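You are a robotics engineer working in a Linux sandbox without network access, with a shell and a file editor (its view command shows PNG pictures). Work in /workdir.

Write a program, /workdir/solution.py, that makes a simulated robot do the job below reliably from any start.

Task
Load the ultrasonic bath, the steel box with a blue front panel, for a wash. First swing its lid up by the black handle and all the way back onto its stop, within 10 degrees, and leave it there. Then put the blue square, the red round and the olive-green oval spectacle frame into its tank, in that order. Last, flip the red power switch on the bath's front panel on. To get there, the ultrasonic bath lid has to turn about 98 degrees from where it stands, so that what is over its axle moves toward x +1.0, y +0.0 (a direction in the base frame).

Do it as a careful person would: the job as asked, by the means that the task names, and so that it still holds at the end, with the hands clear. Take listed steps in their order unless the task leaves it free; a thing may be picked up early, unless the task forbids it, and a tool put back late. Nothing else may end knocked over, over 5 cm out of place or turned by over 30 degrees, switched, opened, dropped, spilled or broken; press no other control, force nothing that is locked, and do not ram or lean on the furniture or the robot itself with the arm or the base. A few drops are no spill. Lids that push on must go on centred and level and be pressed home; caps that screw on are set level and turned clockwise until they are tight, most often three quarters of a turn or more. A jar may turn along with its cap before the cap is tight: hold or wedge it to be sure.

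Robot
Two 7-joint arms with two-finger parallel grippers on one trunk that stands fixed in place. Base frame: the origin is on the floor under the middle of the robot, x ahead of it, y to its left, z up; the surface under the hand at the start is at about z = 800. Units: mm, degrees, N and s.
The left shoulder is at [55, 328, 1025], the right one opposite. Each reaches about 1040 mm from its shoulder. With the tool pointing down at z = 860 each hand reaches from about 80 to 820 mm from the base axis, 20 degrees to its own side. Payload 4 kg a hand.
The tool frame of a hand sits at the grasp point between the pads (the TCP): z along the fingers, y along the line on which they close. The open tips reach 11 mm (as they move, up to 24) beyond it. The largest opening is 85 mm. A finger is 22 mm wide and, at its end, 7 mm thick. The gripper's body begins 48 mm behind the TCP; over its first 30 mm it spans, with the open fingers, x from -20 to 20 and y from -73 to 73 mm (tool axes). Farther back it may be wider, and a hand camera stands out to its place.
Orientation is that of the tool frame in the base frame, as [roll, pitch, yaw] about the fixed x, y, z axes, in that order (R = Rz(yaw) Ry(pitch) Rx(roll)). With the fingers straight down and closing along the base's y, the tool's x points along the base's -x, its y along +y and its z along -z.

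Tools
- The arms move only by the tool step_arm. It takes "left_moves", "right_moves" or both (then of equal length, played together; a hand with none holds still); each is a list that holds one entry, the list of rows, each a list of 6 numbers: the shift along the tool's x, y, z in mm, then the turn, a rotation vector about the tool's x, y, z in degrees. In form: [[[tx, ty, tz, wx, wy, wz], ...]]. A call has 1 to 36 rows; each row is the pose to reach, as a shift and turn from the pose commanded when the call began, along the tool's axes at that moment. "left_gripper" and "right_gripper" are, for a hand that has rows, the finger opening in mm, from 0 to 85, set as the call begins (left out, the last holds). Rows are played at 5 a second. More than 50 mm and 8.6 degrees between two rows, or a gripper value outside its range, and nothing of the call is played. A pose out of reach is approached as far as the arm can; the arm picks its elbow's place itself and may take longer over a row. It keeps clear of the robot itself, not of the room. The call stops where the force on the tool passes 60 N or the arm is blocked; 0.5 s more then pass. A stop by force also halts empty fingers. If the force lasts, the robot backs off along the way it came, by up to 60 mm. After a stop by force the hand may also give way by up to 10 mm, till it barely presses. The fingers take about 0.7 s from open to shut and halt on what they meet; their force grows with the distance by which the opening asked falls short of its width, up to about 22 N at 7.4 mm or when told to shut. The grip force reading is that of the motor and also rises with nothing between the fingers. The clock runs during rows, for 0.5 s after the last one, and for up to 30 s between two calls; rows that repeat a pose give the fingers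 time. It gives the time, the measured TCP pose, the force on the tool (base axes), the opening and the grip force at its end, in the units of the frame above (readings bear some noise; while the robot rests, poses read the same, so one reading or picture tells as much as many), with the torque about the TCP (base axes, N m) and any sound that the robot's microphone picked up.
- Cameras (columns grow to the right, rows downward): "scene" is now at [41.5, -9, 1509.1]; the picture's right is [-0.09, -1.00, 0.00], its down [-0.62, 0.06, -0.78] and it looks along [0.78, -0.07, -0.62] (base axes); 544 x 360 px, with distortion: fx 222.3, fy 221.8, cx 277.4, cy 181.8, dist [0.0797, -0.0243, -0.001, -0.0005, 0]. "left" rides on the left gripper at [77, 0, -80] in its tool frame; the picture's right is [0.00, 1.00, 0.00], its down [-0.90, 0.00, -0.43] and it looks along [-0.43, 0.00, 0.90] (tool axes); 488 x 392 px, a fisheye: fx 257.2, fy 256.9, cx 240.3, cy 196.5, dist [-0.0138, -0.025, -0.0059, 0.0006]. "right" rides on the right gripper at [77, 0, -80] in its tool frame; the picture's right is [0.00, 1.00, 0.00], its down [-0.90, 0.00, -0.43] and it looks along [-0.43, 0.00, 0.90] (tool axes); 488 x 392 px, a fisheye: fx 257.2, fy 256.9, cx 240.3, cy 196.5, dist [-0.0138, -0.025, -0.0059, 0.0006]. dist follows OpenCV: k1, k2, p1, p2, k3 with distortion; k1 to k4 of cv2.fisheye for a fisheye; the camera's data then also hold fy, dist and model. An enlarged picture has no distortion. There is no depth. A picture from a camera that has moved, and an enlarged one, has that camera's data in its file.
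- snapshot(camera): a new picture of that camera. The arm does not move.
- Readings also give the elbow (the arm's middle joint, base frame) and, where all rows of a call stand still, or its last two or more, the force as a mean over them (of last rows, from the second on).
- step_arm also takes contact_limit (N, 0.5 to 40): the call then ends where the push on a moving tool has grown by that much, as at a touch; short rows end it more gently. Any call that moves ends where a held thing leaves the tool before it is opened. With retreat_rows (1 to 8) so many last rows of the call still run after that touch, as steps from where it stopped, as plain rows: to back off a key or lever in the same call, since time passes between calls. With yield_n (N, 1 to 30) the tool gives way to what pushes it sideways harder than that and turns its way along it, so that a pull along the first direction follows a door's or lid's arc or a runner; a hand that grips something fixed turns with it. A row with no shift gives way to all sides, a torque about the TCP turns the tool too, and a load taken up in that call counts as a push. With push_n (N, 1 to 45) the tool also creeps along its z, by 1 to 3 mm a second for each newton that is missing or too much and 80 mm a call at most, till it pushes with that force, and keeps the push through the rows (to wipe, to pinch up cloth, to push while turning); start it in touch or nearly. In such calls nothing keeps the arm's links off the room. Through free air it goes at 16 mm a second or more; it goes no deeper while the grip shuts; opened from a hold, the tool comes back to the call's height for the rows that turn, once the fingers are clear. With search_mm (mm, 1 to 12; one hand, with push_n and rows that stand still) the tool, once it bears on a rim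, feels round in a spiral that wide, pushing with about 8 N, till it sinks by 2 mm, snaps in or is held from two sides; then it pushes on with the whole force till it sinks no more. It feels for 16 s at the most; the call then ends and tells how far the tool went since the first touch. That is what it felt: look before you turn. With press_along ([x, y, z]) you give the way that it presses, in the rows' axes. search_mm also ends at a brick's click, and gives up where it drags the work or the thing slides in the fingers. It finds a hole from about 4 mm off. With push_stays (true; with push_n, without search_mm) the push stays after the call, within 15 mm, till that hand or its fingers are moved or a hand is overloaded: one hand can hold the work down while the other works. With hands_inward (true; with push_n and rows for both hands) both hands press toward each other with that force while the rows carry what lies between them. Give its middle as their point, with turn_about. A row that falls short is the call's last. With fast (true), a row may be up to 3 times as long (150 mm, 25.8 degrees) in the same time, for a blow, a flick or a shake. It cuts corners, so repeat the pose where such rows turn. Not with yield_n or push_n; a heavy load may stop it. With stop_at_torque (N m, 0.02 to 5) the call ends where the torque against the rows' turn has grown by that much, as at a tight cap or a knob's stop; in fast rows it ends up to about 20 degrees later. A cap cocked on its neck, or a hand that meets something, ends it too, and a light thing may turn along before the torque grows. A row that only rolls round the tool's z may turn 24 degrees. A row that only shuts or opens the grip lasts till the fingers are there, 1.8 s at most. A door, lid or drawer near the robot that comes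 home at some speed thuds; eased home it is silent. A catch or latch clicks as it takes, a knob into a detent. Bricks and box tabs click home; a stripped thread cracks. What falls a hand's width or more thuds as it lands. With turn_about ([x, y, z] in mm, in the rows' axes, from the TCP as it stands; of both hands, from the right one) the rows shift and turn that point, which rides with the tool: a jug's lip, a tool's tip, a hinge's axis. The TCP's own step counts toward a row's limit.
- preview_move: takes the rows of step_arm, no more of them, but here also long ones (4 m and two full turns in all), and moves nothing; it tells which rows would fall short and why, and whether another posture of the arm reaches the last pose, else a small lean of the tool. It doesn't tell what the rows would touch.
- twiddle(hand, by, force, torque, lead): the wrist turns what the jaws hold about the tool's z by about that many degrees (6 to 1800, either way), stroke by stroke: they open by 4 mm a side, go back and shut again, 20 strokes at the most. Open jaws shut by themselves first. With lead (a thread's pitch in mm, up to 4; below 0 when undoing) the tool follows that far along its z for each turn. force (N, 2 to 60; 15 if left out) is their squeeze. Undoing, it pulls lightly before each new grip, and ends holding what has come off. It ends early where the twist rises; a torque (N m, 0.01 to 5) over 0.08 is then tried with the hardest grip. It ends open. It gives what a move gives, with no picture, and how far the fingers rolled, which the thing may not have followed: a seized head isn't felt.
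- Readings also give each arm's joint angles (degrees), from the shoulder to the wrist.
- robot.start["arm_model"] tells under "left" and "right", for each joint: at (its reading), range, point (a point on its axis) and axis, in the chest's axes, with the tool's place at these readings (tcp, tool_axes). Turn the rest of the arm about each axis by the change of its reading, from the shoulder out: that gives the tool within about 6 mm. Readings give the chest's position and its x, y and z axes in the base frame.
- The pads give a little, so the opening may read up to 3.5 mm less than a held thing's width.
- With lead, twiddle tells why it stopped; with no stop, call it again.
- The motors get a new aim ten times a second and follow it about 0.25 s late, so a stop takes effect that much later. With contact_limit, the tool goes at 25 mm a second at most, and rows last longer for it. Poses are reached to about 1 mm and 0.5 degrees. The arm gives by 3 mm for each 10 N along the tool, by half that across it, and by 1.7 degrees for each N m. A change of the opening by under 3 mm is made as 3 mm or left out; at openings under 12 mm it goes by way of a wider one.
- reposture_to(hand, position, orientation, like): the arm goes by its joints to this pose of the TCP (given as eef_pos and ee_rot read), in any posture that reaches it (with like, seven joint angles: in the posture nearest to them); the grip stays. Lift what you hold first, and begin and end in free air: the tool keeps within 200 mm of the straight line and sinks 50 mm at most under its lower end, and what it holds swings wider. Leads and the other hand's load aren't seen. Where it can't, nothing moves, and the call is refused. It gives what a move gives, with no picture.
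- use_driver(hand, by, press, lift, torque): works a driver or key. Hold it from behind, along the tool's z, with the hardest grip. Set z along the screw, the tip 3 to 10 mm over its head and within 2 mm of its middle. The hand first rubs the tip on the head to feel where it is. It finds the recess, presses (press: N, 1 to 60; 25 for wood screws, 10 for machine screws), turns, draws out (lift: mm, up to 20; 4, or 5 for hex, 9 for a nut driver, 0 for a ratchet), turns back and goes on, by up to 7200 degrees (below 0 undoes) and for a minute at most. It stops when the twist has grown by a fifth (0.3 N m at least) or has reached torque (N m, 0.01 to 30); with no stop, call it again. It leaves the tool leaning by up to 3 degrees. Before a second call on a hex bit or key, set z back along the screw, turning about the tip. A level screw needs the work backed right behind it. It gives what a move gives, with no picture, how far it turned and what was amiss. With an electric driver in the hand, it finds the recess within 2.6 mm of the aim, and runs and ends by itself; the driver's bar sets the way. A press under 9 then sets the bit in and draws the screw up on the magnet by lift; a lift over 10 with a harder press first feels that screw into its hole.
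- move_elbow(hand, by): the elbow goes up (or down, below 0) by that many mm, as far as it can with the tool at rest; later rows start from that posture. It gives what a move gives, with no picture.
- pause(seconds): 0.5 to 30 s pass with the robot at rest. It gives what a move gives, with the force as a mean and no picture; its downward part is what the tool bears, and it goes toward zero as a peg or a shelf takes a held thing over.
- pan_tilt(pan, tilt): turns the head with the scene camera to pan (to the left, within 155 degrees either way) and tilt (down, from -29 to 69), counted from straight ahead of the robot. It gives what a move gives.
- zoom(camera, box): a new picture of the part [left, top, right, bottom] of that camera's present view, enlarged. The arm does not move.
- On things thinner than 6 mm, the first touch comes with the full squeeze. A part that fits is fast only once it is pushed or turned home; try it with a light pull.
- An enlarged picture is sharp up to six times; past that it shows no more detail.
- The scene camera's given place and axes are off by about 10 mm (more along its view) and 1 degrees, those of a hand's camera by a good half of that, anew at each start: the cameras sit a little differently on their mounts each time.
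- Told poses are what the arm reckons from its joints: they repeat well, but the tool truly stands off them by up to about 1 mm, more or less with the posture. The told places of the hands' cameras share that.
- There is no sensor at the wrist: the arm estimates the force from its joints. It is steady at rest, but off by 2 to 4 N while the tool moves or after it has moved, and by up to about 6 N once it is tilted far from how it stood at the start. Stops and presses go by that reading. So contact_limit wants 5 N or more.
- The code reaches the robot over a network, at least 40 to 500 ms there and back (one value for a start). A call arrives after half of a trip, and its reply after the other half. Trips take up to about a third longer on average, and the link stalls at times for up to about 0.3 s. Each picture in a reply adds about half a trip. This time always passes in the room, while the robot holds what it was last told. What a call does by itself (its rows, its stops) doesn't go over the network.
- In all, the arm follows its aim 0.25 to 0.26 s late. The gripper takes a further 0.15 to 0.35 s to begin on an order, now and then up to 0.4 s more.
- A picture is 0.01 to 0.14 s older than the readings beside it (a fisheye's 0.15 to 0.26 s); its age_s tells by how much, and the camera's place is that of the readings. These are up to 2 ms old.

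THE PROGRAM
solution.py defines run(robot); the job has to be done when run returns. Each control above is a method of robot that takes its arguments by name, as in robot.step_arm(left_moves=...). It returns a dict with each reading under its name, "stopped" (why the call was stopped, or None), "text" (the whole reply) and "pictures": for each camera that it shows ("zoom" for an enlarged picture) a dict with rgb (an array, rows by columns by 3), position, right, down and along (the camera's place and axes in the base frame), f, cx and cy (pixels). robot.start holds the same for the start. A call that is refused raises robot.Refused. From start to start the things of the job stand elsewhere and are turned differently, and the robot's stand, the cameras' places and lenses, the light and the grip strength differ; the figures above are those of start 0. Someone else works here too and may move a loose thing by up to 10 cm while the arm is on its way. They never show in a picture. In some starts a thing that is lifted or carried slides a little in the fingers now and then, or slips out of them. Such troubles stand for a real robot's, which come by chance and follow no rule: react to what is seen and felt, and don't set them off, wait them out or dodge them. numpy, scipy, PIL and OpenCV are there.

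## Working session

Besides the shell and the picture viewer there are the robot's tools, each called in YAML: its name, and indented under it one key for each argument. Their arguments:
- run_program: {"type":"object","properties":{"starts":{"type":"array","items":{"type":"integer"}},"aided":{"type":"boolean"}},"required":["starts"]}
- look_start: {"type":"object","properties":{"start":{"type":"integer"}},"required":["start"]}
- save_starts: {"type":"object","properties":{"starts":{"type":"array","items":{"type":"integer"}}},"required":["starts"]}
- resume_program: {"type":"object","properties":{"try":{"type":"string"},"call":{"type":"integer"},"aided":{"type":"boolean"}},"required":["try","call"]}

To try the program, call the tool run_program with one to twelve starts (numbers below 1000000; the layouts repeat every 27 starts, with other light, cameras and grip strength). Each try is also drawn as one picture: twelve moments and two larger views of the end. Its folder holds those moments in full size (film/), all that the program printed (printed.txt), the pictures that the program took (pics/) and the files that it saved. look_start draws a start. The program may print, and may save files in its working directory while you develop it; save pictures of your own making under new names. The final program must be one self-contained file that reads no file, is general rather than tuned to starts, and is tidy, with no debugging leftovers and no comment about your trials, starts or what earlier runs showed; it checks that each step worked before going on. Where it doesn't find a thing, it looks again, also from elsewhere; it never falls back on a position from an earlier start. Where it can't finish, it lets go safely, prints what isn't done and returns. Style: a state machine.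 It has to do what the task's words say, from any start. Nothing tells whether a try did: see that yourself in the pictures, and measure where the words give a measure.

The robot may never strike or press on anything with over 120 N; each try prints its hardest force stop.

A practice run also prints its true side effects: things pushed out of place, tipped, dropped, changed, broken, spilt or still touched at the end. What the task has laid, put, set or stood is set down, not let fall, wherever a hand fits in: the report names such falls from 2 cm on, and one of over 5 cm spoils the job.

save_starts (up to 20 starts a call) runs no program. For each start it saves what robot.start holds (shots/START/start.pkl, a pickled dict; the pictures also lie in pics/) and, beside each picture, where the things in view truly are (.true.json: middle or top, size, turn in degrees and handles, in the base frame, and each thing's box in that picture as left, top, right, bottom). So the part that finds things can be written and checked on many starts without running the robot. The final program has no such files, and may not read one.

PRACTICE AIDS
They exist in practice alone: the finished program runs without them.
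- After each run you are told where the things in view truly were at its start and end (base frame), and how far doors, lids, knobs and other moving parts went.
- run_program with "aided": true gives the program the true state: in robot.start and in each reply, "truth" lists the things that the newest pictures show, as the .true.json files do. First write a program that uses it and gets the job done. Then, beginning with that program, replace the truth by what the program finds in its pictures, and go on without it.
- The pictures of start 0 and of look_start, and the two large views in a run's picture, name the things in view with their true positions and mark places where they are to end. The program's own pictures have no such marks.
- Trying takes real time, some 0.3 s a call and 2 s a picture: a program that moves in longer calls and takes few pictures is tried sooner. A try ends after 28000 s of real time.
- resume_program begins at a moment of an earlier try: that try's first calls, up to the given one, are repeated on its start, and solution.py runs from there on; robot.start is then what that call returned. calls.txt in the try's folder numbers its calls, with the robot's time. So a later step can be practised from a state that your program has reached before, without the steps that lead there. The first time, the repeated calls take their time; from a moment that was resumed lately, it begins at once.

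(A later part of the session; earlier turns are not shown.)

```bash
cd /workdir && ls -la . src dev && cat src/10_base.py
```

```text
.:
total 76
drwxr-xr-x  8 agent agent  4096 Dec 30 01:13 .
drwxr-xr-x 22 root  root   4096 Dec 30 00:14 ..
drwxr-xr-x  2 agent agent  4096 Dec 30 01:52 dev
-rw-r--r--  1 agent agent   657 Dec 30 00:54 mont.py
drwxr-xr-x  2 agent agent  4096 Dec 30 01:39 pics
drwxr-xr-x 29 agent agent  4096 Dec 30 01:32 runs
drwxr-xr-x 29 agent agent  4096 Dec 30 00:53 shots
-rw-r--r--  1 agent agent 33216 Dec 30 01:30 solution.py
drwxr-xr-x  2 agent agent  4096 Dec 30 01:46 src
drwxr-xr-x  3 agent agent  4096 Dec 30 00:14 start0
-rw-r--r--  1 agent agent   774 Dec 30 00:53 summ.py

dev:
total 104
drwxr-xr-x 2 agent agent 4096 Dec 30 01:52 .
drwxr-xr-x 8 agent agent 4096 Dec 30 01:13 ..
-rw-r--r-- 1 agent agent 2372 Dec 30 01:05 cam.py
-rw-r--r-- 1 agent agent 2360 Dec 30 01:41 data.py
-rw-r--r-- 1 agent agent  704 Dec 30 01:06 e1.py
-rw-r--r-- 1 agent agent  389 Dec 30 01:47 elb.py
-rw-r--r-- 1 agent agent 1185 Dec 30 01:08 fing0.py
-rw-r--r-- 1 agent agent 1719 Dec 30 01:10 fing1.py
-rw-r--r-- 1 agent agent 6160 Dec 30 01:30 job_aided.py
-rw-r--r-- 1 agent agent 1455 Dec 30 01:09 kin.py
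-rw-r--r-- 1 agent agent 2159 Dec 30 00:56 lib.py
-rw-r--r-- 1 agent agent 1205 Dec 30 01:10 meas.py
-rw-r--r-- 1 agent agent  470 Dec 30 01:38 t1.py
-rw-r--r-- 1 agent agent 1294 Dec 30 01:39 t2.py
-rw-r--r-- 1 agent agent 1285 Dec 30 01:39 t3.py
-rw-r--r-- 1 agent agent 1191 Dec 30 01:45 t4.py
-rw-r--r-- 1 agent agent 1298 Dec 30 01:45 t5.py
-rw-r--r-- 1 agent agent 1078 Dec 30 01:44 t6.py
-rw-r--r-- 1 agent agent  644 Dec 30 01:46 t7.py
-rw-r--r-- 1 agent agent  835 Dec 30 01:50 t8.py
-rw-r--r-- 1 agent agent 1207 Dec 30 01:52 t9.py
-rw-r--r-- 1 agent agent 1005 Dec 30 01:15 t_bath.py
-rw-r--r-- 1 agent agent 1755 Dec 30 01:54 t_plan.py
-rw-r--r-- 1 agent agent 4626 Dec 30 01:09 vis.py

src:
total 52
drwxr-xr-x 2 agent agent  4096 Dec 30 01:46 .
drwxr-xr-x 8 agent agent  4096 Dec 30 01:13 ..
-rw-r--r-- 1 agent agent 11551 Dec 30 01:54 10_base.py
-rw-r--r-- 1 agent agent  5690 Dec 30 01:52 20_bath.py
-rw-r--r-- 1 agent agent  7637 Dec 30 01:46 30_frames.py
-rw-r--r-- 1 agent agent  7740 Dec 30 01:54 40_arm.py
-rw-r--r-- 1 agent agent  5500 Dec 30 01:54 50_plan.py
"""Load the ultrasonic bath: open its lid, set three spectacle frames into the tank, switch it on.

Lengths are in mm and angles in degrees. A pose is a position and a matrix whose columns are the
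axes, both in the base frame. The job itself is the state machine at the end of the file.
"""
import itertools
from collections import Counter, namedtuple
from operator import itemgetter

import cv2
import numpy as np
from scipy.spatial.transform import Rotation

X, Y, Z = np.eye(3)
first = itemgetter(0)
BENCH_Z = 800.0
BENCH_COLOUR = np.array([-0.57, -0.19])


# ---------------------------------------------------------------- geometry

def unit(v):
    v = np.asarray(v, float)
    return v / np.maximum(np.linalg.norm(v, axis=-1, keepdims=True), 1e-12)


def spin(vector):
    """Matrix of a rotation vector."""
    return Rotation.from_rotvec(vector, degrees=True).as_matrix()


def spin_of(matrix):
    """Rotation vector of a matrix."""
    return Rotation.from_matrix(matrix).as_rotvec(degrees=True)


def turn_between(a, b):
    """Rotation vector that takes the direction a to b."""
    about = np.cross(a, b)
    return unit(about) * np.degrees(np.arctan2(np.linalg.norm(about), a @ b))


def azimuth(v):
    return np.degrees(np.arctan2(v[1], v[0]))


def wrap(angle):
    return (angle + 180) % 360 - 180


def tool_axes(fingers, closing):
    """Tool axes from the way the fingers point and the line on which they close."""
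    z = unit(fingers)
    y = unit(closing - z * (closing @ z))
    return np.column_stack([np.cross(y, z), y, z])


def lattice(*ranges):
    return np.array(list(itertools.product(*ranges)), float)


class Pose(namedtuple("Pose", "at axes")):
    def world(self, local):
        return np.asarray(local) @ self.axes.T + self.at

    def local(self, world):
        return (world - self.at) @ self.axes

    def carry(self, inner):
        """A pose given in this one's axes, in the base frame."""
        return Pose(self.world(inner.at), self.axes @ inner.axes)

    def relate(self, outer):
        """A pose given in the base frame, in this one's axes."""
        return Pose(self.local(outer.at), self.axes.T @ outer.axes)

    def shifted(self, by):
        return Pose(self.at + by, self.axes)

    def advanced(self, distance):
        """Moved along its own z."""
        return self.shifted(distance * self.axes[:, 2])


# ---------------------------------------------------------------- pictures

class View:
    """A picture and the camera that took it."""

    def __init__(self, picture, camera=None):
        self.rgb = picture["rgb"].astype(np.float32)
        self.camera = camera or Pose(np.asarray(picture["position"], float),
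                                     np.column_stack([picture[k] for k in ("right", "down", "along")]))
        self.focal = np.array([picture["f"], picture.get("fy", picture["f"])])
        self.centre = np.array([picture["cx"], picture["cy"]])
        self.model = picture.get("model")
        self.dist = picture.get("dist")
        self.clear = np.ones(self.rgb.shape[:2], np.float32)    # 0 where what is sought can't show
        self.water_z = None                                     # things under water look nearer and paler

    def project(self, points):
        if self.water_z is not None:
            points = points + 0.28 * np.maximum(self.water_z - points[..., 2:], 0) * Z
        c = self.camera.local(points)
        if self.model == "fisheye":
            r = np.maximum(np.hypot(c[..., 0], c[..., 1]), 1e-9)
            t = np.arctan2(r, c[..., 2])
            bent = t * np.polyval([*self.dist[::-1], 1], np.minimum(t * t, 2.0))
            return c[..., :2] * (bent / r)[..., None] * self.focal + self.centre
        xy = c[..., :2] / np.maximum(c[..., 2:], 1.0)
        if self.model == "radial":
            r2 = np.minimum((xy ** 2).sum(-1, keepdims=True), 3.0)
            xy = xy * (1 + self.dist[0] * r2 + self.dist[1] * r2 ** 2)
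        return xy * self.focal + self.centre

    def cover(self, corners):
        """1 on the pixels that a convex body takes up, else 0."""
        hull = cv2.convexHull(np.rint(self.project(corners)).astype(np.int32))
        return cv2.fillConvexPoly(np.zeros_like(self.clear), hull, 1)

    def hide(self, corners):
        self.clear *= 1 - self.cover(corners)

    def scale(self, point):
        """Pixels per mm at a point."""
        return self.focal[0] / np.linalg.norm(point - self.camera.at)

    def brightness(self):
        return self.rgb.max(2) + 10

    def colour(self):
        """Log ratios of red and of blue to green. The bench, or the steel under water, tells their cast."""
        r, g, b = np.log(blur(self.rgb, 0.6) + 12).transpose(2, 0, 1)
        ratios = np.stack([r - g, b - g])
        if self.water_z is not None:
            return [2 * (c - blur(c * self.clear, 25) / (blur(self.clear, 25) + 1e-3)) for c in ratios]
        casts = ratios[:, g > np.log(80)].T - BENCH_COLOUR
        casts = casts[(np.abs(casts) < [0.25, 0.16]).all(1)]
        return ratios - np.median(casts, 0)[:, None, None].astype(np.float32) if len(casts) > 2000 else ratios


def blur(image, sigma):
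    return cv2.GaussianBlur(image, (0, 0), sigma)


def ramp(value, zero, one):
    return np.clip((value - zero) / (one - zero), 0, 1).astype(np.float32)


def sample(image, pixels, outside=0.0):
    flat = pixels.reshape(-1, 2).astype(np.float32)
    width = min(len(flat), 4096)
    grid = np.vstack([flat, flat[:-len(flat) % width]]).reshape(-1, width, 2)
    values = cv2.remap(image, grid, None, cv2.INTER_LINEAR, borderMode=cv2.BORDER_CONSTANT, borderValue=outside)
    return values.ravel()[:len(flat)].reshape(pixels.shape[:-1])


def climb(score, start, steps, rounds=4):
    """Pattern search for the highest score; the steps halve from round to round."""
    x, steps = np.array(start, float), np.array(steps, float)
    best = score(x)
    for _ in range(rounds):
        for _ in range(20):
            before = x
            for step in np.diag(steps):
                for trial in (x + step, x - step):
                    value = score(trial)
                    if value > best:
                        x, best = trial, value
                        break
            if x is before:
                break
            value = score(2 * x - before)
            if value > best:
                x, best = 2 * x - before, value
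        steps = steps / 2
    return x, best


def edge(a, b, bright, count):
    """Marks on a straight edge: each a point, one further along it and one to its bright side."""
    points = np.linspace(a, b, count)
    return np.stack([points, points + 0.2 * unit(np.subtract(b, a)), points + 0.2 * unit(bright)], 1)


def edge_pixels(view, marks):
    """Where edge marks lie in a picture, and the direction from dark to bright there."""
    here, onward, bright = np.moveaxis(view.project(marks), -2, 0)
    normal = unit(onward - here)[..., ::-1] * [1, -1]
    return here, normal * np.sign(((bright - here) * normal).sum(-1, keepdims=True))


def edge_contrast(image, pixels, normals, gap):
    ratio = sample(image, pixels + gap * normals, np.nan) / sample(image, pixels - gap * normals, np.nan)
    return np.tanh(4 * np.nan_to_num(np.log(ratio))).mean(-1)


def fit_edges(image, edges, start, spread, reaches=(4, 3, 2, 2)):
    """Robust fit of x so that edges(x) lie on the picture's edges. Gives x and the share that does."""
    x, spread = np.array(start, float), np.array(spread, float)
    for reach in reaches:
        pixels, normals = edges(x)
        t = np.arange(-reach - 1, reach + 1.01, 0.25)
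        profile = sample(image, pixels[:, None] + t[:, None] * normals[:, None], np.nan)
        slope = np.nan_to_num((profile[:, 8:] - profile[:, :-8]) / profile.mean(1, keepdims=True))
        t = t[4:-4]
        peak = (slope * np.exp(-0.5 * (t / reach) ** 2)).argmax(1)
        slope = slope * (np.abs(t - t[peak][:, None]) <= 1.5)
        mass = np.maximum(slope - 0.6 * slope.max(1, keepdims=True), 0) + 1e-9
        offset = mass @ t / mass.sum(1)
        strength = ramp(slope.max(1), 0.05, 0.15)
        jacobian = np.column_stack([((edges(x + d / 100)[0] - pixels) * normals).sum(1) * 100
                                    for d in np.diag(spread)])
        step = np.zeros(len(x))
        for k in range(8):
            weight = strength / (1 + ((offset - jacobian @ step) / max(0.5, reach / 2 ** k)) ** 2)
            step = np.linalg.solve(jacobian.T @ (weight[:, None] * jacobian) + np.eye(len(x)),
                                   jacobian.T @ (weight * offset) - (x - start) / spread)
        x = x + step * spread
    return x, np.mean((np.abs(offset - jacobian @ step) < 1) & (strength > 0.3))


# ---------------------------------------------------------------- the hand

NOMINAL_MOUNT = Pose(np.array([77.0, 0, -80]), spin(-25.5 * Y) @ spin(90 * Z))


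def tip_reach(opening):
    """How far the fingertips stand beyond the TCP."""
    return np.sqrt(57.5 ** 2 - (opening / 2 - 5.7) ** 2) - 33.1


def calibrate_mount(picture, opening):
    """The hand camera's pose in the tool frame, from where the fingertips show. Also the fit's quality."""
    tip, side = tip_reach(opening), opening / 2
    marks = np.concatenate([edge((-11, side, tip - 30), (-11, side, tip - 2), -Y, 14),
                            edge((-9, side, tip), (9, side, tip), Z, 10),
                            edge((11, side + 1.3, tip - 35), (11, side + 1.3, tip - 3), Y, 14),
                            edge((11, side + 6.7, tip - 35), (11, side + 6.7, tip - 12), -Y, 10)])
    marks = np.concatenate([marks, marks * [1, -1, 1]])
    view = View(picture, NOMINAL_MOUNT)
    image = view.brightness()
    shifts = lattice(*[range(-18, 19, 2)] * 3)
    contrast = edge_contrast(blur(image, 1.2), *edge_pixels(view, marks - shifts[:, None, None]), 1.5)

    def mount(x):
        return Pose(NOMINAL_MOUNT.at + x[:3], NOMINAL_MOUNT.axes @ spin(x[3:]))

    def edges(x):
        view.camera = mount(x)
        return edge_pixels(view, marks)

    x, quality = fit_edges(blur(image, 0.6), edges, [*shifts[contrast.argmax()], 0, 0, 0], [5, 5, 5, 0.2, 0.2, 0.5])
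    return mount(x), quality


def hand_outline(opening):
    """Corner points of fingers, linkage, camera and wrist in the tool frame."""
    tip, side = tip_reach(opening), opening / 2
    both = (-1, 1)
    return np.concatenate([lattice((-11, 11), (-side - 7, -side, side, side + 7), [tip]),
                           lattice((-12, 12), (-side - 15, side + 15), [tip - 36]),
                           lattice((-19, 19), (-side - 32, side + 32), [tip - 47]),
                           lattice((-19, 19), (-70, 70), (-62, -88)),
                           lattice((-58, 0, 68, 102), (-22, 22), (-75, -112)),
                           lattice((45, 82), (-50, 50), (-118, -146)),
                           *[lattice([42 * s], [0], (-150, -220, -310)) for s in both],
                           *[lattice([0], [42 * s], (-150, -220, -310)) for s in both]])


def finger_blocks(opening):
    """Corners of the pads and of the links behind them, as the hand's camera has them in view."""
    tip, side = tip_reach(opening), opening / 2
    pad = lattice((-12, 12), (side - 0.5, side + 8), (tip + 1, tip - 40))
    link = np.concatenate([lattice((-14, 14), (side - 1, side + 16), [tip - 30]),
                           lattice((-20, 20), (0, 75), [-60]), lattice((-20, 20), [side + 34], [tip - 42])])
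    return [block * [1, flip, 1] for block in (pad, link) for flip in (-1, 1)]
```

```bash
cd /workdir && cat src/20_bath.py src/30_frames.py
```

```text
# ---------------------------------------------------------------- the bath
# Its frame: the origin on the bench under the tank's middle, x toward the hinge, z up.

HINGE = np.array([132.0, 0, 188])
HANDLE = np.array([-116.0, 0, 220])
BAR_RADIUS = 5.0
LID_STOP = 98.0
ROCKER_TOP = np.array([-145.0, 135, 55])
RIM_Z, WATER_Z, FLOOR_Z = 182.0, 145.0, 94.0
BODY_HALF = np.array([136.0, 172])
TANK_HALF = np.array([108.0, 148])


def bath_pose(x):
    """From x, y, z and yaw."""
    return Pose(np.array(x[:3], float), spin(x[3] * Z))


def on_lid(bath, points, angle):
    """Where points of the shut lid (bath frame) are when it stands at this angle."""
    return bath.world(HINGE + (points - HINGE) @ spin(angle * Y).T)


def box(half, bottom, top):
    return lattice((-half[0], half[0]), (-half[1], half[1]), (bottom, top))


def in_tank(bath, point):
    local = bath.local(point)
    return (np.abs(local[:2]) < TANK_HALF).all() and local[2] < RIM_Z


def narrowed(view, bath, place):
    """The view, narrowed to the tank if the place lies in it, else to what the bath doesn't hide."""
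    if in_tank(bath, place):
        view.water_z = bath.at[2] + WATER_Z
        view.clear *= view.cover(bath.world(box(TANK_HALF, FLOOR_Z, FLOOR_Z + 30)))
    else:
        view.hide(bath.world(box(BODY_HALF, 0, RIM_Z)))
    return view


def best_placing(score, places, yaws):
    """The best of all level poses; score(place) rates them once place(points) has put points there."""
    best = (-np.inf, None)
    for yaw in yaws:
        values = score(lambda points: points @ spin(yaw * Z).T + places[:, None])
        best = max(best, (values.max(), [*places[values.argmax()], yaw]), key=lambda b: b[0])
    return best


def find_bath(view):
    """Rough pose of the bath from its blue panel and label, or None."""
    red, blue = view.colour()
    mask = ramp(blue - red, 0.45, 0.8) * ramp(blue, 0.0, 0.15)
    blues = np.concatenate([lattice([-136], (-150, -95, -70, 20, 105, 150), (25, 50, 75)),
                            lattice([-136], range(-60, 21, 20), (20, 80)),
                            lattice([-130], range(-80, 81, 20), (112, 155))])
    others = np.concatenate([lattice([-136], (-175, 175), (25, 50, 75)),
                             lattice([-130], (-140, -110, 110, 140), (112, 135, 155)),
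                             lattice([-136], range(-140, 141, 40), (-15, 190))])

    def scorer(image):
        return lambda place: (sample(image, view.project(place(blues))).mean(-1)
                              - sample(image, view.project(place(others))).mean(-1))

    places = lattice(range(400, 951, 15), range(-600, 601, 15), [BENCH_Z])
    _, rough = best_placing(scorer(blur(mask, 2.0)), places, range(-30, 31, 10))
    sharp = scorer(blur(mask, 0.8))
    x, quality = climb(lambda x: sharp(bath_pose(x).world), rough, [8, 8, 0, 4])
    return bath_pose(x) if quality > 0.3 else None


def handle_line():
    """Middle line of the handle, from foot to foot."""
    arc = np.radians([0, 30, 60, 90])
    half = np.concatenate([lattice([40], (-26, -22, -18, -14)),
                           np.column_stack([30 + 10 * np.cos(arc), 10 * np.sin(arc) - 10]),
                           lattice(range(26, 0, -4), [0])])
    whole = np.concatenate([half, half[::-1] * [-1, 1]])
    return HANDLE + np.column_stack([np.zeros(len(whole)), whole])


def tube_edges(view, line, radius=BAR_RADIUS):
    """Both outlines of a dark tube with this middle line."""
    along = unit(np.gradient(line, axis=-2))
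    out = unit(np.cross(along, line - view.camera.at))
    marks = [np.stack([line + s * radius * out, line + s * radius * out + 0.2 * along,
                       line + s * (radius + 0.2) * out], -2) for s in (-1, 1)]
    return edge_pixels(view, np.concatenate(marks, -3))


def fit_bath(view, rough):
    """Exact pose of the shut bath from a close view of its handle, or None."""
    image, line = view.brightness(), handle_line()
    soft = blur(image, 1.5)
    places = rough.at + lattice(range(-60, 61, 3), range(-60, 61, 3), [0])
    yaws = azimuth(rough.axes[:, 0]) + np.arange(-12, 13, 4)
    _, start = best_placing(lambda place: edge_contrast(soft, *tube_edges(view, place(line)), 3), places, yaws)
    level = bath_pose(start)
    bar = level.world(HANDLE)

    def pose(x):
        axes = spin(x[3] * Z) @ level.axes
        return Pose(bar + x[:3] - axes @ HANDLE, axes)

    x, quality = fit_edges(blur(image, 0.6), lambda x: tube_edges(view, pose(x).world(line), x[4]),
                           [0, 0, 0, 0, BAR_RADIUS], [10, 10, 4, 5, 1], (6, 4, 3, 2, 2))
    return pose(x) if quality > 0.6 else None


def lid_angle(view, bath):
    """How far the lid stands open, from where its handle shows, or None."""
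    image, line = view.brightness(), handle_line()[2:-2]
    trials = lattice(np.arange(0, LID_STOP + 4, 0.4), range(-6, 7, 2))
    lines = np.array([on_lid(bath, line + shift * Y, angle) for angle, shift in trials])
    start = trials[edge_contrast(blur(image, 1.0), *tube_edges(view, lines), 2.5).argmax()]
    x, quality = fit_edges(blur(image, 0.6), lambda x: tube_edges(view, on_lid(bath, line + [x[2], x[1], 0], x[0])),
                           [*start, 0], [2, 4, 4])
    return x[0] if quality > 0.5 else None


def reds_on_panel(view, bath, middle, half):
    """Those points (bath frame) of a 1 mm grid before the panel that show a bright red."""
    red, blue = view.colour()
    points = middle + lattice([0], range(-half[0], half[0] + 1), range(-half[1], half[1] + 1))
    mask = ramp(red + np.minimum(blue, 0), 0.4, 0.9) * ramp(view.rgb[..., 0], 50, 90)
    return points[sample(mask, view.project(bath.world(points))) > 0.5]


# ---------------------------------------------------------------- the spectacle frames
# A frame's own axes: x from the lenses toward the folded temples, y along its width, z up as worn.

WIRE = 2.0              # half the thickness of rims and temples


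def steepness(image):
    return np.hypot(*np.gradient(blur(image, 0.8)))


def blueness(red, blue):
    return ramp(blue + 0.5 * np.minimum(red, 0) - 0.3 * np.maximum(red - 0.3, 0), 0, 0.3)


def redness(red, blue):
    beside_blue = cv2.dilate(ramp(blue, 0.08, 0.2), np.ones((5, 5)))
    return ramp(red - np.maximum(-1.2 * blue, 3 * blue), 0.1, 0.65) * (1 - beside_blue)


def oliveness(red, blue):
    """Orange and green blur into olive where they meet; such seams are told by their steepness."""
    return (ramp(blue, -0.03, -0.3) * ramp(blue, -0.7, -0.55) * ramp(steepness(red), 0.2, 0.1)
            * ramp(np.abs(red + 0.3 * blue + 0.06), 0.3, 0.15))


class Spectacles:
    """Colour and wire model of a folded frame."""

    def __init__(self, name, tint, height, squareness):
        self.name, self.tint = name, tint
        t = np.radians(np.arange(0, 361, 15))
        radius = (np.abs(np.cos(t)) ** squareness + np.abs(np.sin(t)) ** squareness) ** (-1 / squareness)
        rim = np.column_stack([35 + 25.5 * radius * np.cos(t), (height / 2 - WIRE) * radius * np.sin(t)])
        hinge_z = 32 - height / 2
        half = [rim, lattice((0, 6, 12), [hinge_z - 2]), lattice((59, 67), [hinge_z])]
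        fronts = [part * [side, 1] for part in half for side in (-1, 1)]
        run = np.linspace(0, 116, 15)
        drop = np.interp(run, [80, 116], [hinge_z, WIRE - height / 2])
        self.wires = [np.column_stack([6 * (part[:, 0] / 65) ** 2 - 4.5, part]) for part in fronts] + [
            np.column_stack([6.5 + 0 * run, 66 - run, drop]), np.column_stack([6.5 + 0.14 * run, run - 66, drop])]
        self.points = np.concatenate(self.wires)
        self.joints = np.cumsum([len(wire) for wire in self.wires])[:-1]

    def mask(self, view, near):
        """How much each pixel looks like a thin part in this frame's colour."""
        size = int(20 * view.scale(near)) | 1
        thin = cv2.morphologyEx(self.tint(*view.colour()), cv2.MORPH_TOPHAT, np.ones((size, size)))
        return ramp(thin, 0.1, 0.65) * ramp(view.rgb.max(2), 20, 35) * view.clear

    def foot(self, pose):
        return pose.world(self.points)[:, 2].min() - WIRE


FRAMES = (Spectacles("blue square frame", blueness, 43, 5),
          Spectacles("red round frame", redness, 47, 2),
          Spectacles("olive oval frame", oliveness, 40, 2.7))


class Patch:
    """A frame's mask in one view, cut out around a point and scaled to one pixel a mm."""
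    RADIUS = 110

    def __init__(self, model, view, mask, middle):
        self.model, self.view, self.scale = model, view, view.scale(middle)
        self.corner = view.project(middle) - self.RADIUS * self.scale
        pixels = self.corner + self.scale * np.mgrid[:2 * self.RADIUS, :2 * self.RADIUS].T
        self.mask, self.clear = sample(mask, pixels), sample(view.clear, pixels)
        self.soft = {sigma: blur(self.mask, sigma) * self.clear for sigma in (3, 1)}

    def _pixels(self, pose):
        return np.clip((self.view.project(pose.world(self.model.points)) - self.corner) / self.scale, -999, 999)

    def drawing(self, pose):
        canvas = np.zeros(self.mask.shape, np.uint8)
        wires = np.split(np.rint(16 * self._pixels(pose)).astype(np.int32), self.model.joints)
        cv2.polylines(canvas, wires[-2:], False, 1, 2, cv2.LINE_8, 4)
        return cv2.polylines(canvas, wires[:-2], False, 1, 4, cv2.LINE_8, 4)

    def response(self, pose, sigma):
        """Matched filter of the frame drawn at this pose."""
        drawn = self.drawing(pose)
        count = cv2.countNonZero(drawn)
        covered, seen = (cv2.mean(image, drawn)[0] * count for image in (self.soft[sigma], self.clear))
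        return covered / np.sqrt(seen + 200)

    def likeness(self, pose):
        """From 0 to 1: how well the mask at and around the frame agrees with the drawing."""
        hull = cv2.convexHull(np.rint(self._pixels(pose)).astype(np.int32))
        around = cv2.dilate(cv2.fillConvexPoly(np.zeros_like(self.mask), hull, 1), np.ones((21, 21)))
        whole = blur(self.drawing(pose).astype(np.float32), 1)
        drawn, mask = whole * self.clear, self.soft[1] * around
        expected = max((drawn ** 2).sum(), 0.75 * (whole ** 2).sum(), 600)
        return (drawn * mask).sum() / np.sqrt(expected * max((mask ** 2).sum(), 0.3 * expected))


def refine_frame(patches, pose, sigma, ground=None):
    """Score and pose of the best fit nearby; with ground, of one that rests at about that height."""
    def moved(x):
        return Pose(pose.world(x[:3]), pose.axes @ spin(x[3:]))

    def score(x):
        trial = moved(x)
        lift = 0 if ground is None else patches[0].model.foot(trial) - ground
        return np.mean([patch.response(trial, sigma) for patch in patches]) - np.log1p((lift / 8) ** 2)

    x, value = climb(score, np.zeros(6), sigma * np.array([1.3, 1.3, 1.3, 1.5, 4, 1.5]), 2)
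    return value, moved(x)


def streaks(view, mask, middle, reach, count):
    """Places and directions, in the level plane through middle, where the mask shows a frame-sized streak."""
    cell = 3.0
    steps = np.arange(-reach - 70, reach + 71, cell)
    places = middle + lattice(steps, steps, [0]).reshape(len(steps), -1, 3)
    plan = sample(mask, view.project(places))
    x, y = np.mgrid[-32:33, -32:33] * cell
    responses = []
    for yaw in np.radians(range(0, 180, 10)):
        along, across = np.abs(x * np.cos(yaw) + y * np.sin(yaw)), np.abs(y * np.cos(yaw) - x * np.sin(yaw))
        kernel = ramp(along, 75, 55) * ramp(across, 32, 8) - 0.25 * ramp(along, 96, 85) * ramp(across, 55, 45)
        responses.append(cv2.filter2D(plan, -1, kernel * cell ** 2))
    best, turn = np.max(responses, 0), np.argmax(responses, 0)
    best[np.linalg.norm(places - middle, axis=-1) > reach] = 0
    for _ in range(count):
        peak = np.unravel_index(best.argmax(), best.shape)
        if best[peak] < 120:
            return
        yield places[peak], 10.0 * turn[peak]
        best[np.linalg.norm(places - places[peak], axis=-1) < 45] = 0


def search_frame(model, views, middle, reach):
    """The frame's likeness in the worst view, and its pose, resting on something at about middle's height."""
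    masks = [model.mask(view, middle) for view in views]
    found = (0.0, None)
    for place, yaw in streaks(views[-1], masks[-1], middle + 22 * Z, reach, 3):
        patches = [Patch(model, view, mask, place) for view, mask in zip(views, masks)]
        trials = []
        for flip, roll in lattice((-90, 90), range(0, 360, 20)):
            axes = spin((yaw + flip) * Z) @ spin(roll * Y)
            centred = Pose(place - axes @ model.points.mean(0), axes)
            resting = centred.shifted((middle[2] - model.foot(centred)) * Z)
            shifts = lattice(range(-30, 31, 15), (-7, 0, 7), [0]) @ spin(yaw * Z).T
            trials.append(max(((sum(patch.response(resting.shifted(s), 3) for patch in patches), resting.shifted(s))
                               for s in shifts), key=first))
        for sigma, count in (3, 14), (1, 7):
            trials = [refine_frame(patches, pose, sigma, middle[2])
                      for _, pose in sorted(trials, key=first, reverse=True)[:count]]
        pose = max(trials, key=first)[1]
        found = max(found, (min(patch.likeness(pose) for patch in patches), pose), key=first)
        if found[0] > 0.8:
            break
    return found
```

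```bash
cd /workdir && cat src/40_arm.py src/50_plan.py
```

```text
# ---------------------------------------------------------------- the arms

WRIST = 310.0           # from the TCP back to the wrist's middle
REACH = 724.0           # from the shoulder to the wrist, with the elbow still a little bent
TRAVEL_Z = BENCH_Z + 265


class Trouble(Exception):
    """A step can't go on as planned."""


def hand_axes(lean, heading):
    """Fingers down, the camera's side toward heading, then the whole leant by a rotation vector."""
    return spin(lean) @ spin(heading * Z) @ np.diag([1.0, -1, -1])


def lean_and_heading(axes):
    lean = turn_between(-Z, axes[:, 2])
    return lean, azimuth(spin(-lean) @ axes[:, 0])


class Arm:
    """One arm: moves to poses given in the base frame, and its camera."""

    def __init__(self, robot, side, readings):
        self.robot, self.side, self.readings = robot, side, readings
        chest = Pose(np.array(readings["chest position"]), np.array(readings["chest axes"]).T)
        self.shoulder = chest.world(robot.start["arm_model"][side]["point"][1])
        self.outward = np.sign(self.shoulder[1])
        self.rest = Pose(np.array([420, 530 * self.outward, BENCH_Z + 340]), hand_axes(0 * X, 45 * self.outward))
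        self.aimed_axes = self.pose.axes
        self.mount = NOMINAL_MOUNT

    @property
    def pose(self):
        return Pose(np.array(self.readings[self.side + "_eef_pos"]),
                    Rotation.from_euler("xyz", self.readings[self.side + "_ee_rot"], degrees=True).as_matrix())

    @property
    def opening(self):
        return self.readings[self.side + "_grip_width"]

    @property
    def parked(self):
        return self.is_at(self.rest, 20)

    def is_at(self, pose, tolerance):
        return (np.linalg.norm(self.pose.at - pose.at) < tolerance
                and np.linalg.norm(spin_of(pose.axes.T @ self.pose.axes)) < 3)

    def settle(self):
        self.readings.update(self.robot.pause(seconds=0.5))

    def picture(self):
        self.settle()
        return self.robot.snapshot(camera=self.side)["pictures"][self.side]

    def look(self):
        view = View(self.picture(), self.pose.carry(self.mount))
        for block in finger_blocks(self.opening):
            view.hide(self.pose.world(block))
        return view

    def calibrate(self, picture):
        mount, quality = calibrate_mount(picture, self.opening)
        if quality > 0.7:
            self.mount = mount
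        return quality > 0.7

    def stretch(self, pose):
        """Distance from the shoulder to the wrist."""
        return np.linalg.norm(pose.advanced(-WRIST).at - self.shoulder, axis=-1)

    def bearing(self, point):
        return azimuth(point - self.shoulder)

    def within_reach(self, pose):
        """The pose, leant toward the shoulder as far as it takes to reach it."""
        about = unit(np.cross(pose.at - self.shoulder, Z))
        for lean in range(0, 60):
            leant = Pose(pose.at, spin(lean * about) @ pose.axes)
            if self.stretch(leant) <= REACH:
                break
        return leant

    def above(self, pose):
        return self.within_reach(pose.shifted(max(TRAVEL_Z - pose.at[2], 0) * Z))

    def _between(self, a, b, step):
        """Poses from a to b. The hand rolls the way that never turns its camera to the shoulder."""
        (lean_a, heading_a), (lean_b, heading_b) = lean_and_heading(a.axes), lean_and_heading(b.axes)
        roll = wrap(heading_b - heading_a)
        if abs(roll) > 30:
            bearing = self.bearing((a.at + b.at) / 2)
            roll = wrap(heading_b - bearing) - wrap(heading_a - bearing)
        turn = np.hypot(roll, np.linalg.norm(lean_b - lean_a))
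        count = int(max(np.linalg.norm(b.at - a.at) / step, turn / (0.18 * step))) + 1
        return [Pose(a.at + t * (b.at - a.at), hand_axes(lean_a + t * (lean_b - lean_a), heading_a + t * roll))
                for t in np.arange(1, count + 1) / count]

    def _path(self, waypoints, step):
        poses = [Pose(self.pose.at, self.aimed_axes)]
        for waypoint in waypoints:
            poses += self._between(poses[-1], waypoint, step)
        return poses[1:]

    def _rows(self, poses):
        base = Pose(self.pose.at, self.aimed_axes)
        return {self.side + "_moves": [[[*base.local(p.at).tolist(), *spin_of(base.axes.T @ p.axes).tolist()]
                                        for p in poses]]}

    def _note(self, reply, aimed_axes):
        self.readings.update(reply)
        off = np.linalg.norm(spin_of(aimed_axes.T @ self.pose.axes))
        self.aimed_axes = self.pose.axes if reply["stopped"] or off > 2 else aimed_axes

    def move(self, *waypoints, grip=None, step=40, **options):
        """Straight through the waypoints. Gives why the arm was stopped, or None."""
        poses = self._path(waypoints, step)
        if grip is not None:
            options[self.side + "_gripper"] = float(grip)
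        for start in range(0, len(poses), 36):
            part = poses[start:start + 36]
            reply = self.robot.step_arm(**self._rows(part), **options)
            self._note(reply, part[-1].axes)
            if reply["stopped"]:
                return reply["stopped"]
        return None

    def go(self, *waypoints, grip=None, step=40):
        """A move through free air that has to arrive."""
        stopped = self.move(*waypoints, grip=grip, step=step)
        if stopped or not self.is_at(waypoints[-1], 8):
            raise Trouble(f"the {self.side} hand did not arrive: {stopped or 'out of reach'}")

    def set_grip(self, opening):
        """Opens or shuts the fingers in place; gives the opening that came of it."""
        rows = {self.side + "_moves": [[[0.0] * 6] * 4], self.side + "_gripper": float(np.clip(opening, 0, 85))}
        self._note(self.robot.step_arm(**rows), self.aimed_axes)
        return self.opening

    def can_follow(self, *waypoints):
        poses = self._path(waypoints, 40)
        poses = poses[::-(len(poses) // 36 + 1)][::-1]
        return "fall short" not in self.robot.preview_move(**self._rows(poses))["text"]

    def unwind(self):
        """Through the joints to the resting place, ending with the elbow up and the wrist untwisted."""
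        bearing = self.bearing(self.rest.at)
        like = [-self.outward * bearing, 15, 0, 85, 0, 80, abs(bearing) - 45]
        self._note(self.robot.reposture_to(
            hand=self.side, position=self.rest.at.tolist(), like=[float(q) for q in like],
            orientation=Rotation.from_matrix(self.rest.axes).as_euler("xyz", degrees=True).tolist()), self.rest.axes)

    def _route(self, goals):
        poses = [self.above(Pose(self.pose.at, self.aimed_axes))]
        for goal in goals:
            poses += [self.within_reach(p) for p in self._between(poses[-1], self.above(goal), 160)]
        return poses

    def travel(self, *goals, grip=None):
        """Up, and across everything on the bench to above each goal in turn."""
        if not self.can_follow(*self._route(goals)):
            self.park(afresh=True)
            if not self.can_follow(*self._route(goals)):
                raise Trouble(f"the {self.side} arm finds no way")
        self.go(*self._route(goals), grip=grip)
        if self.readings[self.side + "_elbow"][2] < TRAVEL_Z + 50:
            self._note(self.robot.move_elbow(hand=self.side, by=150), self.aimed_axes)

    def park(self, afresh=False):
        if not self.parked:
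            stopped = self.move(*self._route([self.rest]))
            if stopped:
                raise Trouble(f"the {self.side} hand was stopped on its way out: {stopped}")
        shoulder_lift = self.readings[self.side + "_joint angles"][1]
        if afresh or not self.parked or shoulder_lift < 0:
            self.unwind()


# ---------------------------------------------------------------- planning a frame's way into the tank

APPROACH = 45.0
SLOTS = (-72, 0, 72)    # where the frames are to stand, along the tank
Grasp = namedtuple("Grasp", "point along width tip_z opening")
Transfer = namedtuple("Transfer", "arm grasp pick place")


def bath_clearance(bath, points):
    """The least gap between these points and the bath with its lid open."""
    p = bath.local(points)
    beside, above = (np.abs(p[:, :2]) - BODY_HALF).max(1), p[:, 2] - RIM_Z
    inside = (TANK_HALF - np.abs(p[:, :2])).min(1)
    body = np.maximum(np.maximum(beside, above), inside)
    lid = np.maximum(HINGE[0] - 8 + 0.14 * above - p[:, 0], np.abs(p[:, 1]) - BODY_HALF[1])
    return min(body.min(), lid.min())


def gap(a, b):
    return np.linalg.norm(a[:, None] - b[None], axis=-1).min() if len(b) else np.inf


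def pad_points(opening):
    side = opening / 2
    return lattice((-11, 0, 11), (-side - 7, -side, side, side + 7), tip_reach(opening) - np.arange(0, 37, 9))


def grasps(model, pose, others):
    """Pinches from above: over the bridge of a standing frame, or across a lens of one that lies."""
    along = unit(pose.axes[:, 1] * [1, 1, 0])
    across = np.cross(Z, along)
    points = pose.world(model.points)
    standing = abs(pose.axes[2, 2]) > 0.75
    found = []
    for station, margin in itertools.product((0, 24, -24) if standing else (35, -35), (22, 12)):
        part = points[np.abs(model.points[:, 1] - station) < 13]
        side = part @ across
        level = pose.world([0, station, 10])[2] if standing else part[[side.argmin(), side.argmax()], 2].min()
        tip_z = max(level - 10, model.foot(pose) + 3)
        point = pose.world([0, station, 0])
        point = point + across * ((side.min() + side.max()) / 2 - point @ across)
        width = np.ptp(side) + 2 * WIRE
        grasp = Grasp(np.array([*point[:2], tip_z + 10]), along, width, tip_z, min(width + margin, 85))
        room = gap(pinch_pose(grasp, azimuth(along), 0, 0).world(pad_points(grasp.opening)), others)
        found.append((-min(room, 7), grasp))
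    return [grasp for _, grasp in sorted(found, key=first)]


def pinch_pose(grasp, heading, lengthwise, sideways):
    """The hand on a grasp, leant in the plane of its pads and then about the frame's length."""
    upright = hand_axes(0 * X, heading)
    axes = spin(sideways * upright[:, 0]) @ spin(lengthwise * upright[:, 1]) @ upright
    pose = Pose(grasp.point, axes).advanced(10 - tip_reach(grasp.width))
    return pose.shifted((grasp.tip_z - pose.world(pad_points(grasp.width))[:, 2].min()) * Z)


def usable(arm, bath, pose, opening):
    """The arm reaches this pose and the point it approaches from, and the hand has room there."""
    if max(arm.stretch(pose), arm.stretch(pose.advanced(-APPROACH))) > REACH:
        return False
    outline = pose.world(hand_outline(opening))
    return (abs(wrap(lean_and_heading(pose.axes)[1] - arm.bearing(pose.at))) < 125
            and outline[outline @ pose.axes[:, 2] < pose.at @ pose.axes[:, 2] - 50, 2].min() > BENCH_Z + 40
            and min(bath_clearance(bath, outline - d * pose.axes[:, 2]) for d in (0, APPROACH)) > 8)


def plan_set_down(arm, bath, held, up, width, slot, others):
    """Cost and pose of the best set-down in the tank. The held points and their up are in the tool frame."""
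    spots = lattice((-10, -30), range(-108, 109, 18), [FLOOR_Z])
    spot_costs = ((spots[:, 0] + 10) / 30) ** 2 + np.abs(spots[:, 1] - slot) / 24
    level = spin(turn_between(up, -Z))
    options = []
    for heading, tilt in lattice(range(-180, 180, 15), (0, -6, 6, -12, 12)):
        upright = bath.axes @ hand_axes(0 * X, heading)
        axes = spin(tilt * upright[:, 0]) @ upright @ level
        points = held @ axes.T @ bath.axes
        low, high = points.min(0), points.max(0)
        poses = Pose(bath.world(spots - [*(low + high)[:2] / 2, low[2] - WIRE]), axes)
        fits = (np.abs(spots[:, :2]) + (high - low)[:2] / 2 < TANK_HALF - 8).all(1) & (arm.stretch(poses) < REACH)
        costs = spot_costs + (wrap(2 * heading) / 60) ** 2 + (tilt / 7) ** 2
        options += [(cost, Pose(at, axes)) for cost, at in zip(costs[fits], poses.at[fits])]
    moving = np.concatenate([held, pad_points(width + 12)])
    for cost, pose in sorted(options, key=first)[:300]:
        if usable(arm, bath, pose, width + 12) and gap(pose.world(moving), others) > 14:
            return cost, pose
    return np.inf, None


def plan_transfer(arms, bath, points, grasp, slot, others):
    """The arm, grip and set-down that take the least leaning, or None."""
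    leans = sorted(lattice(range(-36, 37, 4), range(-16, 17, 4)), key=lambda a: a[0] ** 2 + 2 * a[1] ** 2)
    best, best_cost = None, np.inf
    for arm, flip in itertools.product(arms, (0, 180)):
        tried = set()
        for lengthwise, sideways in leans:
            cost = (lengthwise ** 2 + 2 * sideways ** 2) / 100 + 0.5 * arm.parked
            if cost >= best_cost:
                break
            pick = pinch_pose(grasp, azimuth(grasp.along) + flip, lengthwise, sideways)
            if lengthwise not in tried and usable(arm, bath, pick, grasp.opening):
                tried.add(lengthwise)
                more, place = plan_set_down(arm, bath, pick.local(points), Z @ pick.axes, grasp.width, slot, others)
                if cost + more < best_cost:
                    best, best_cost = Transfer(arm, grasp, pick, place), cost + more
    return best
```

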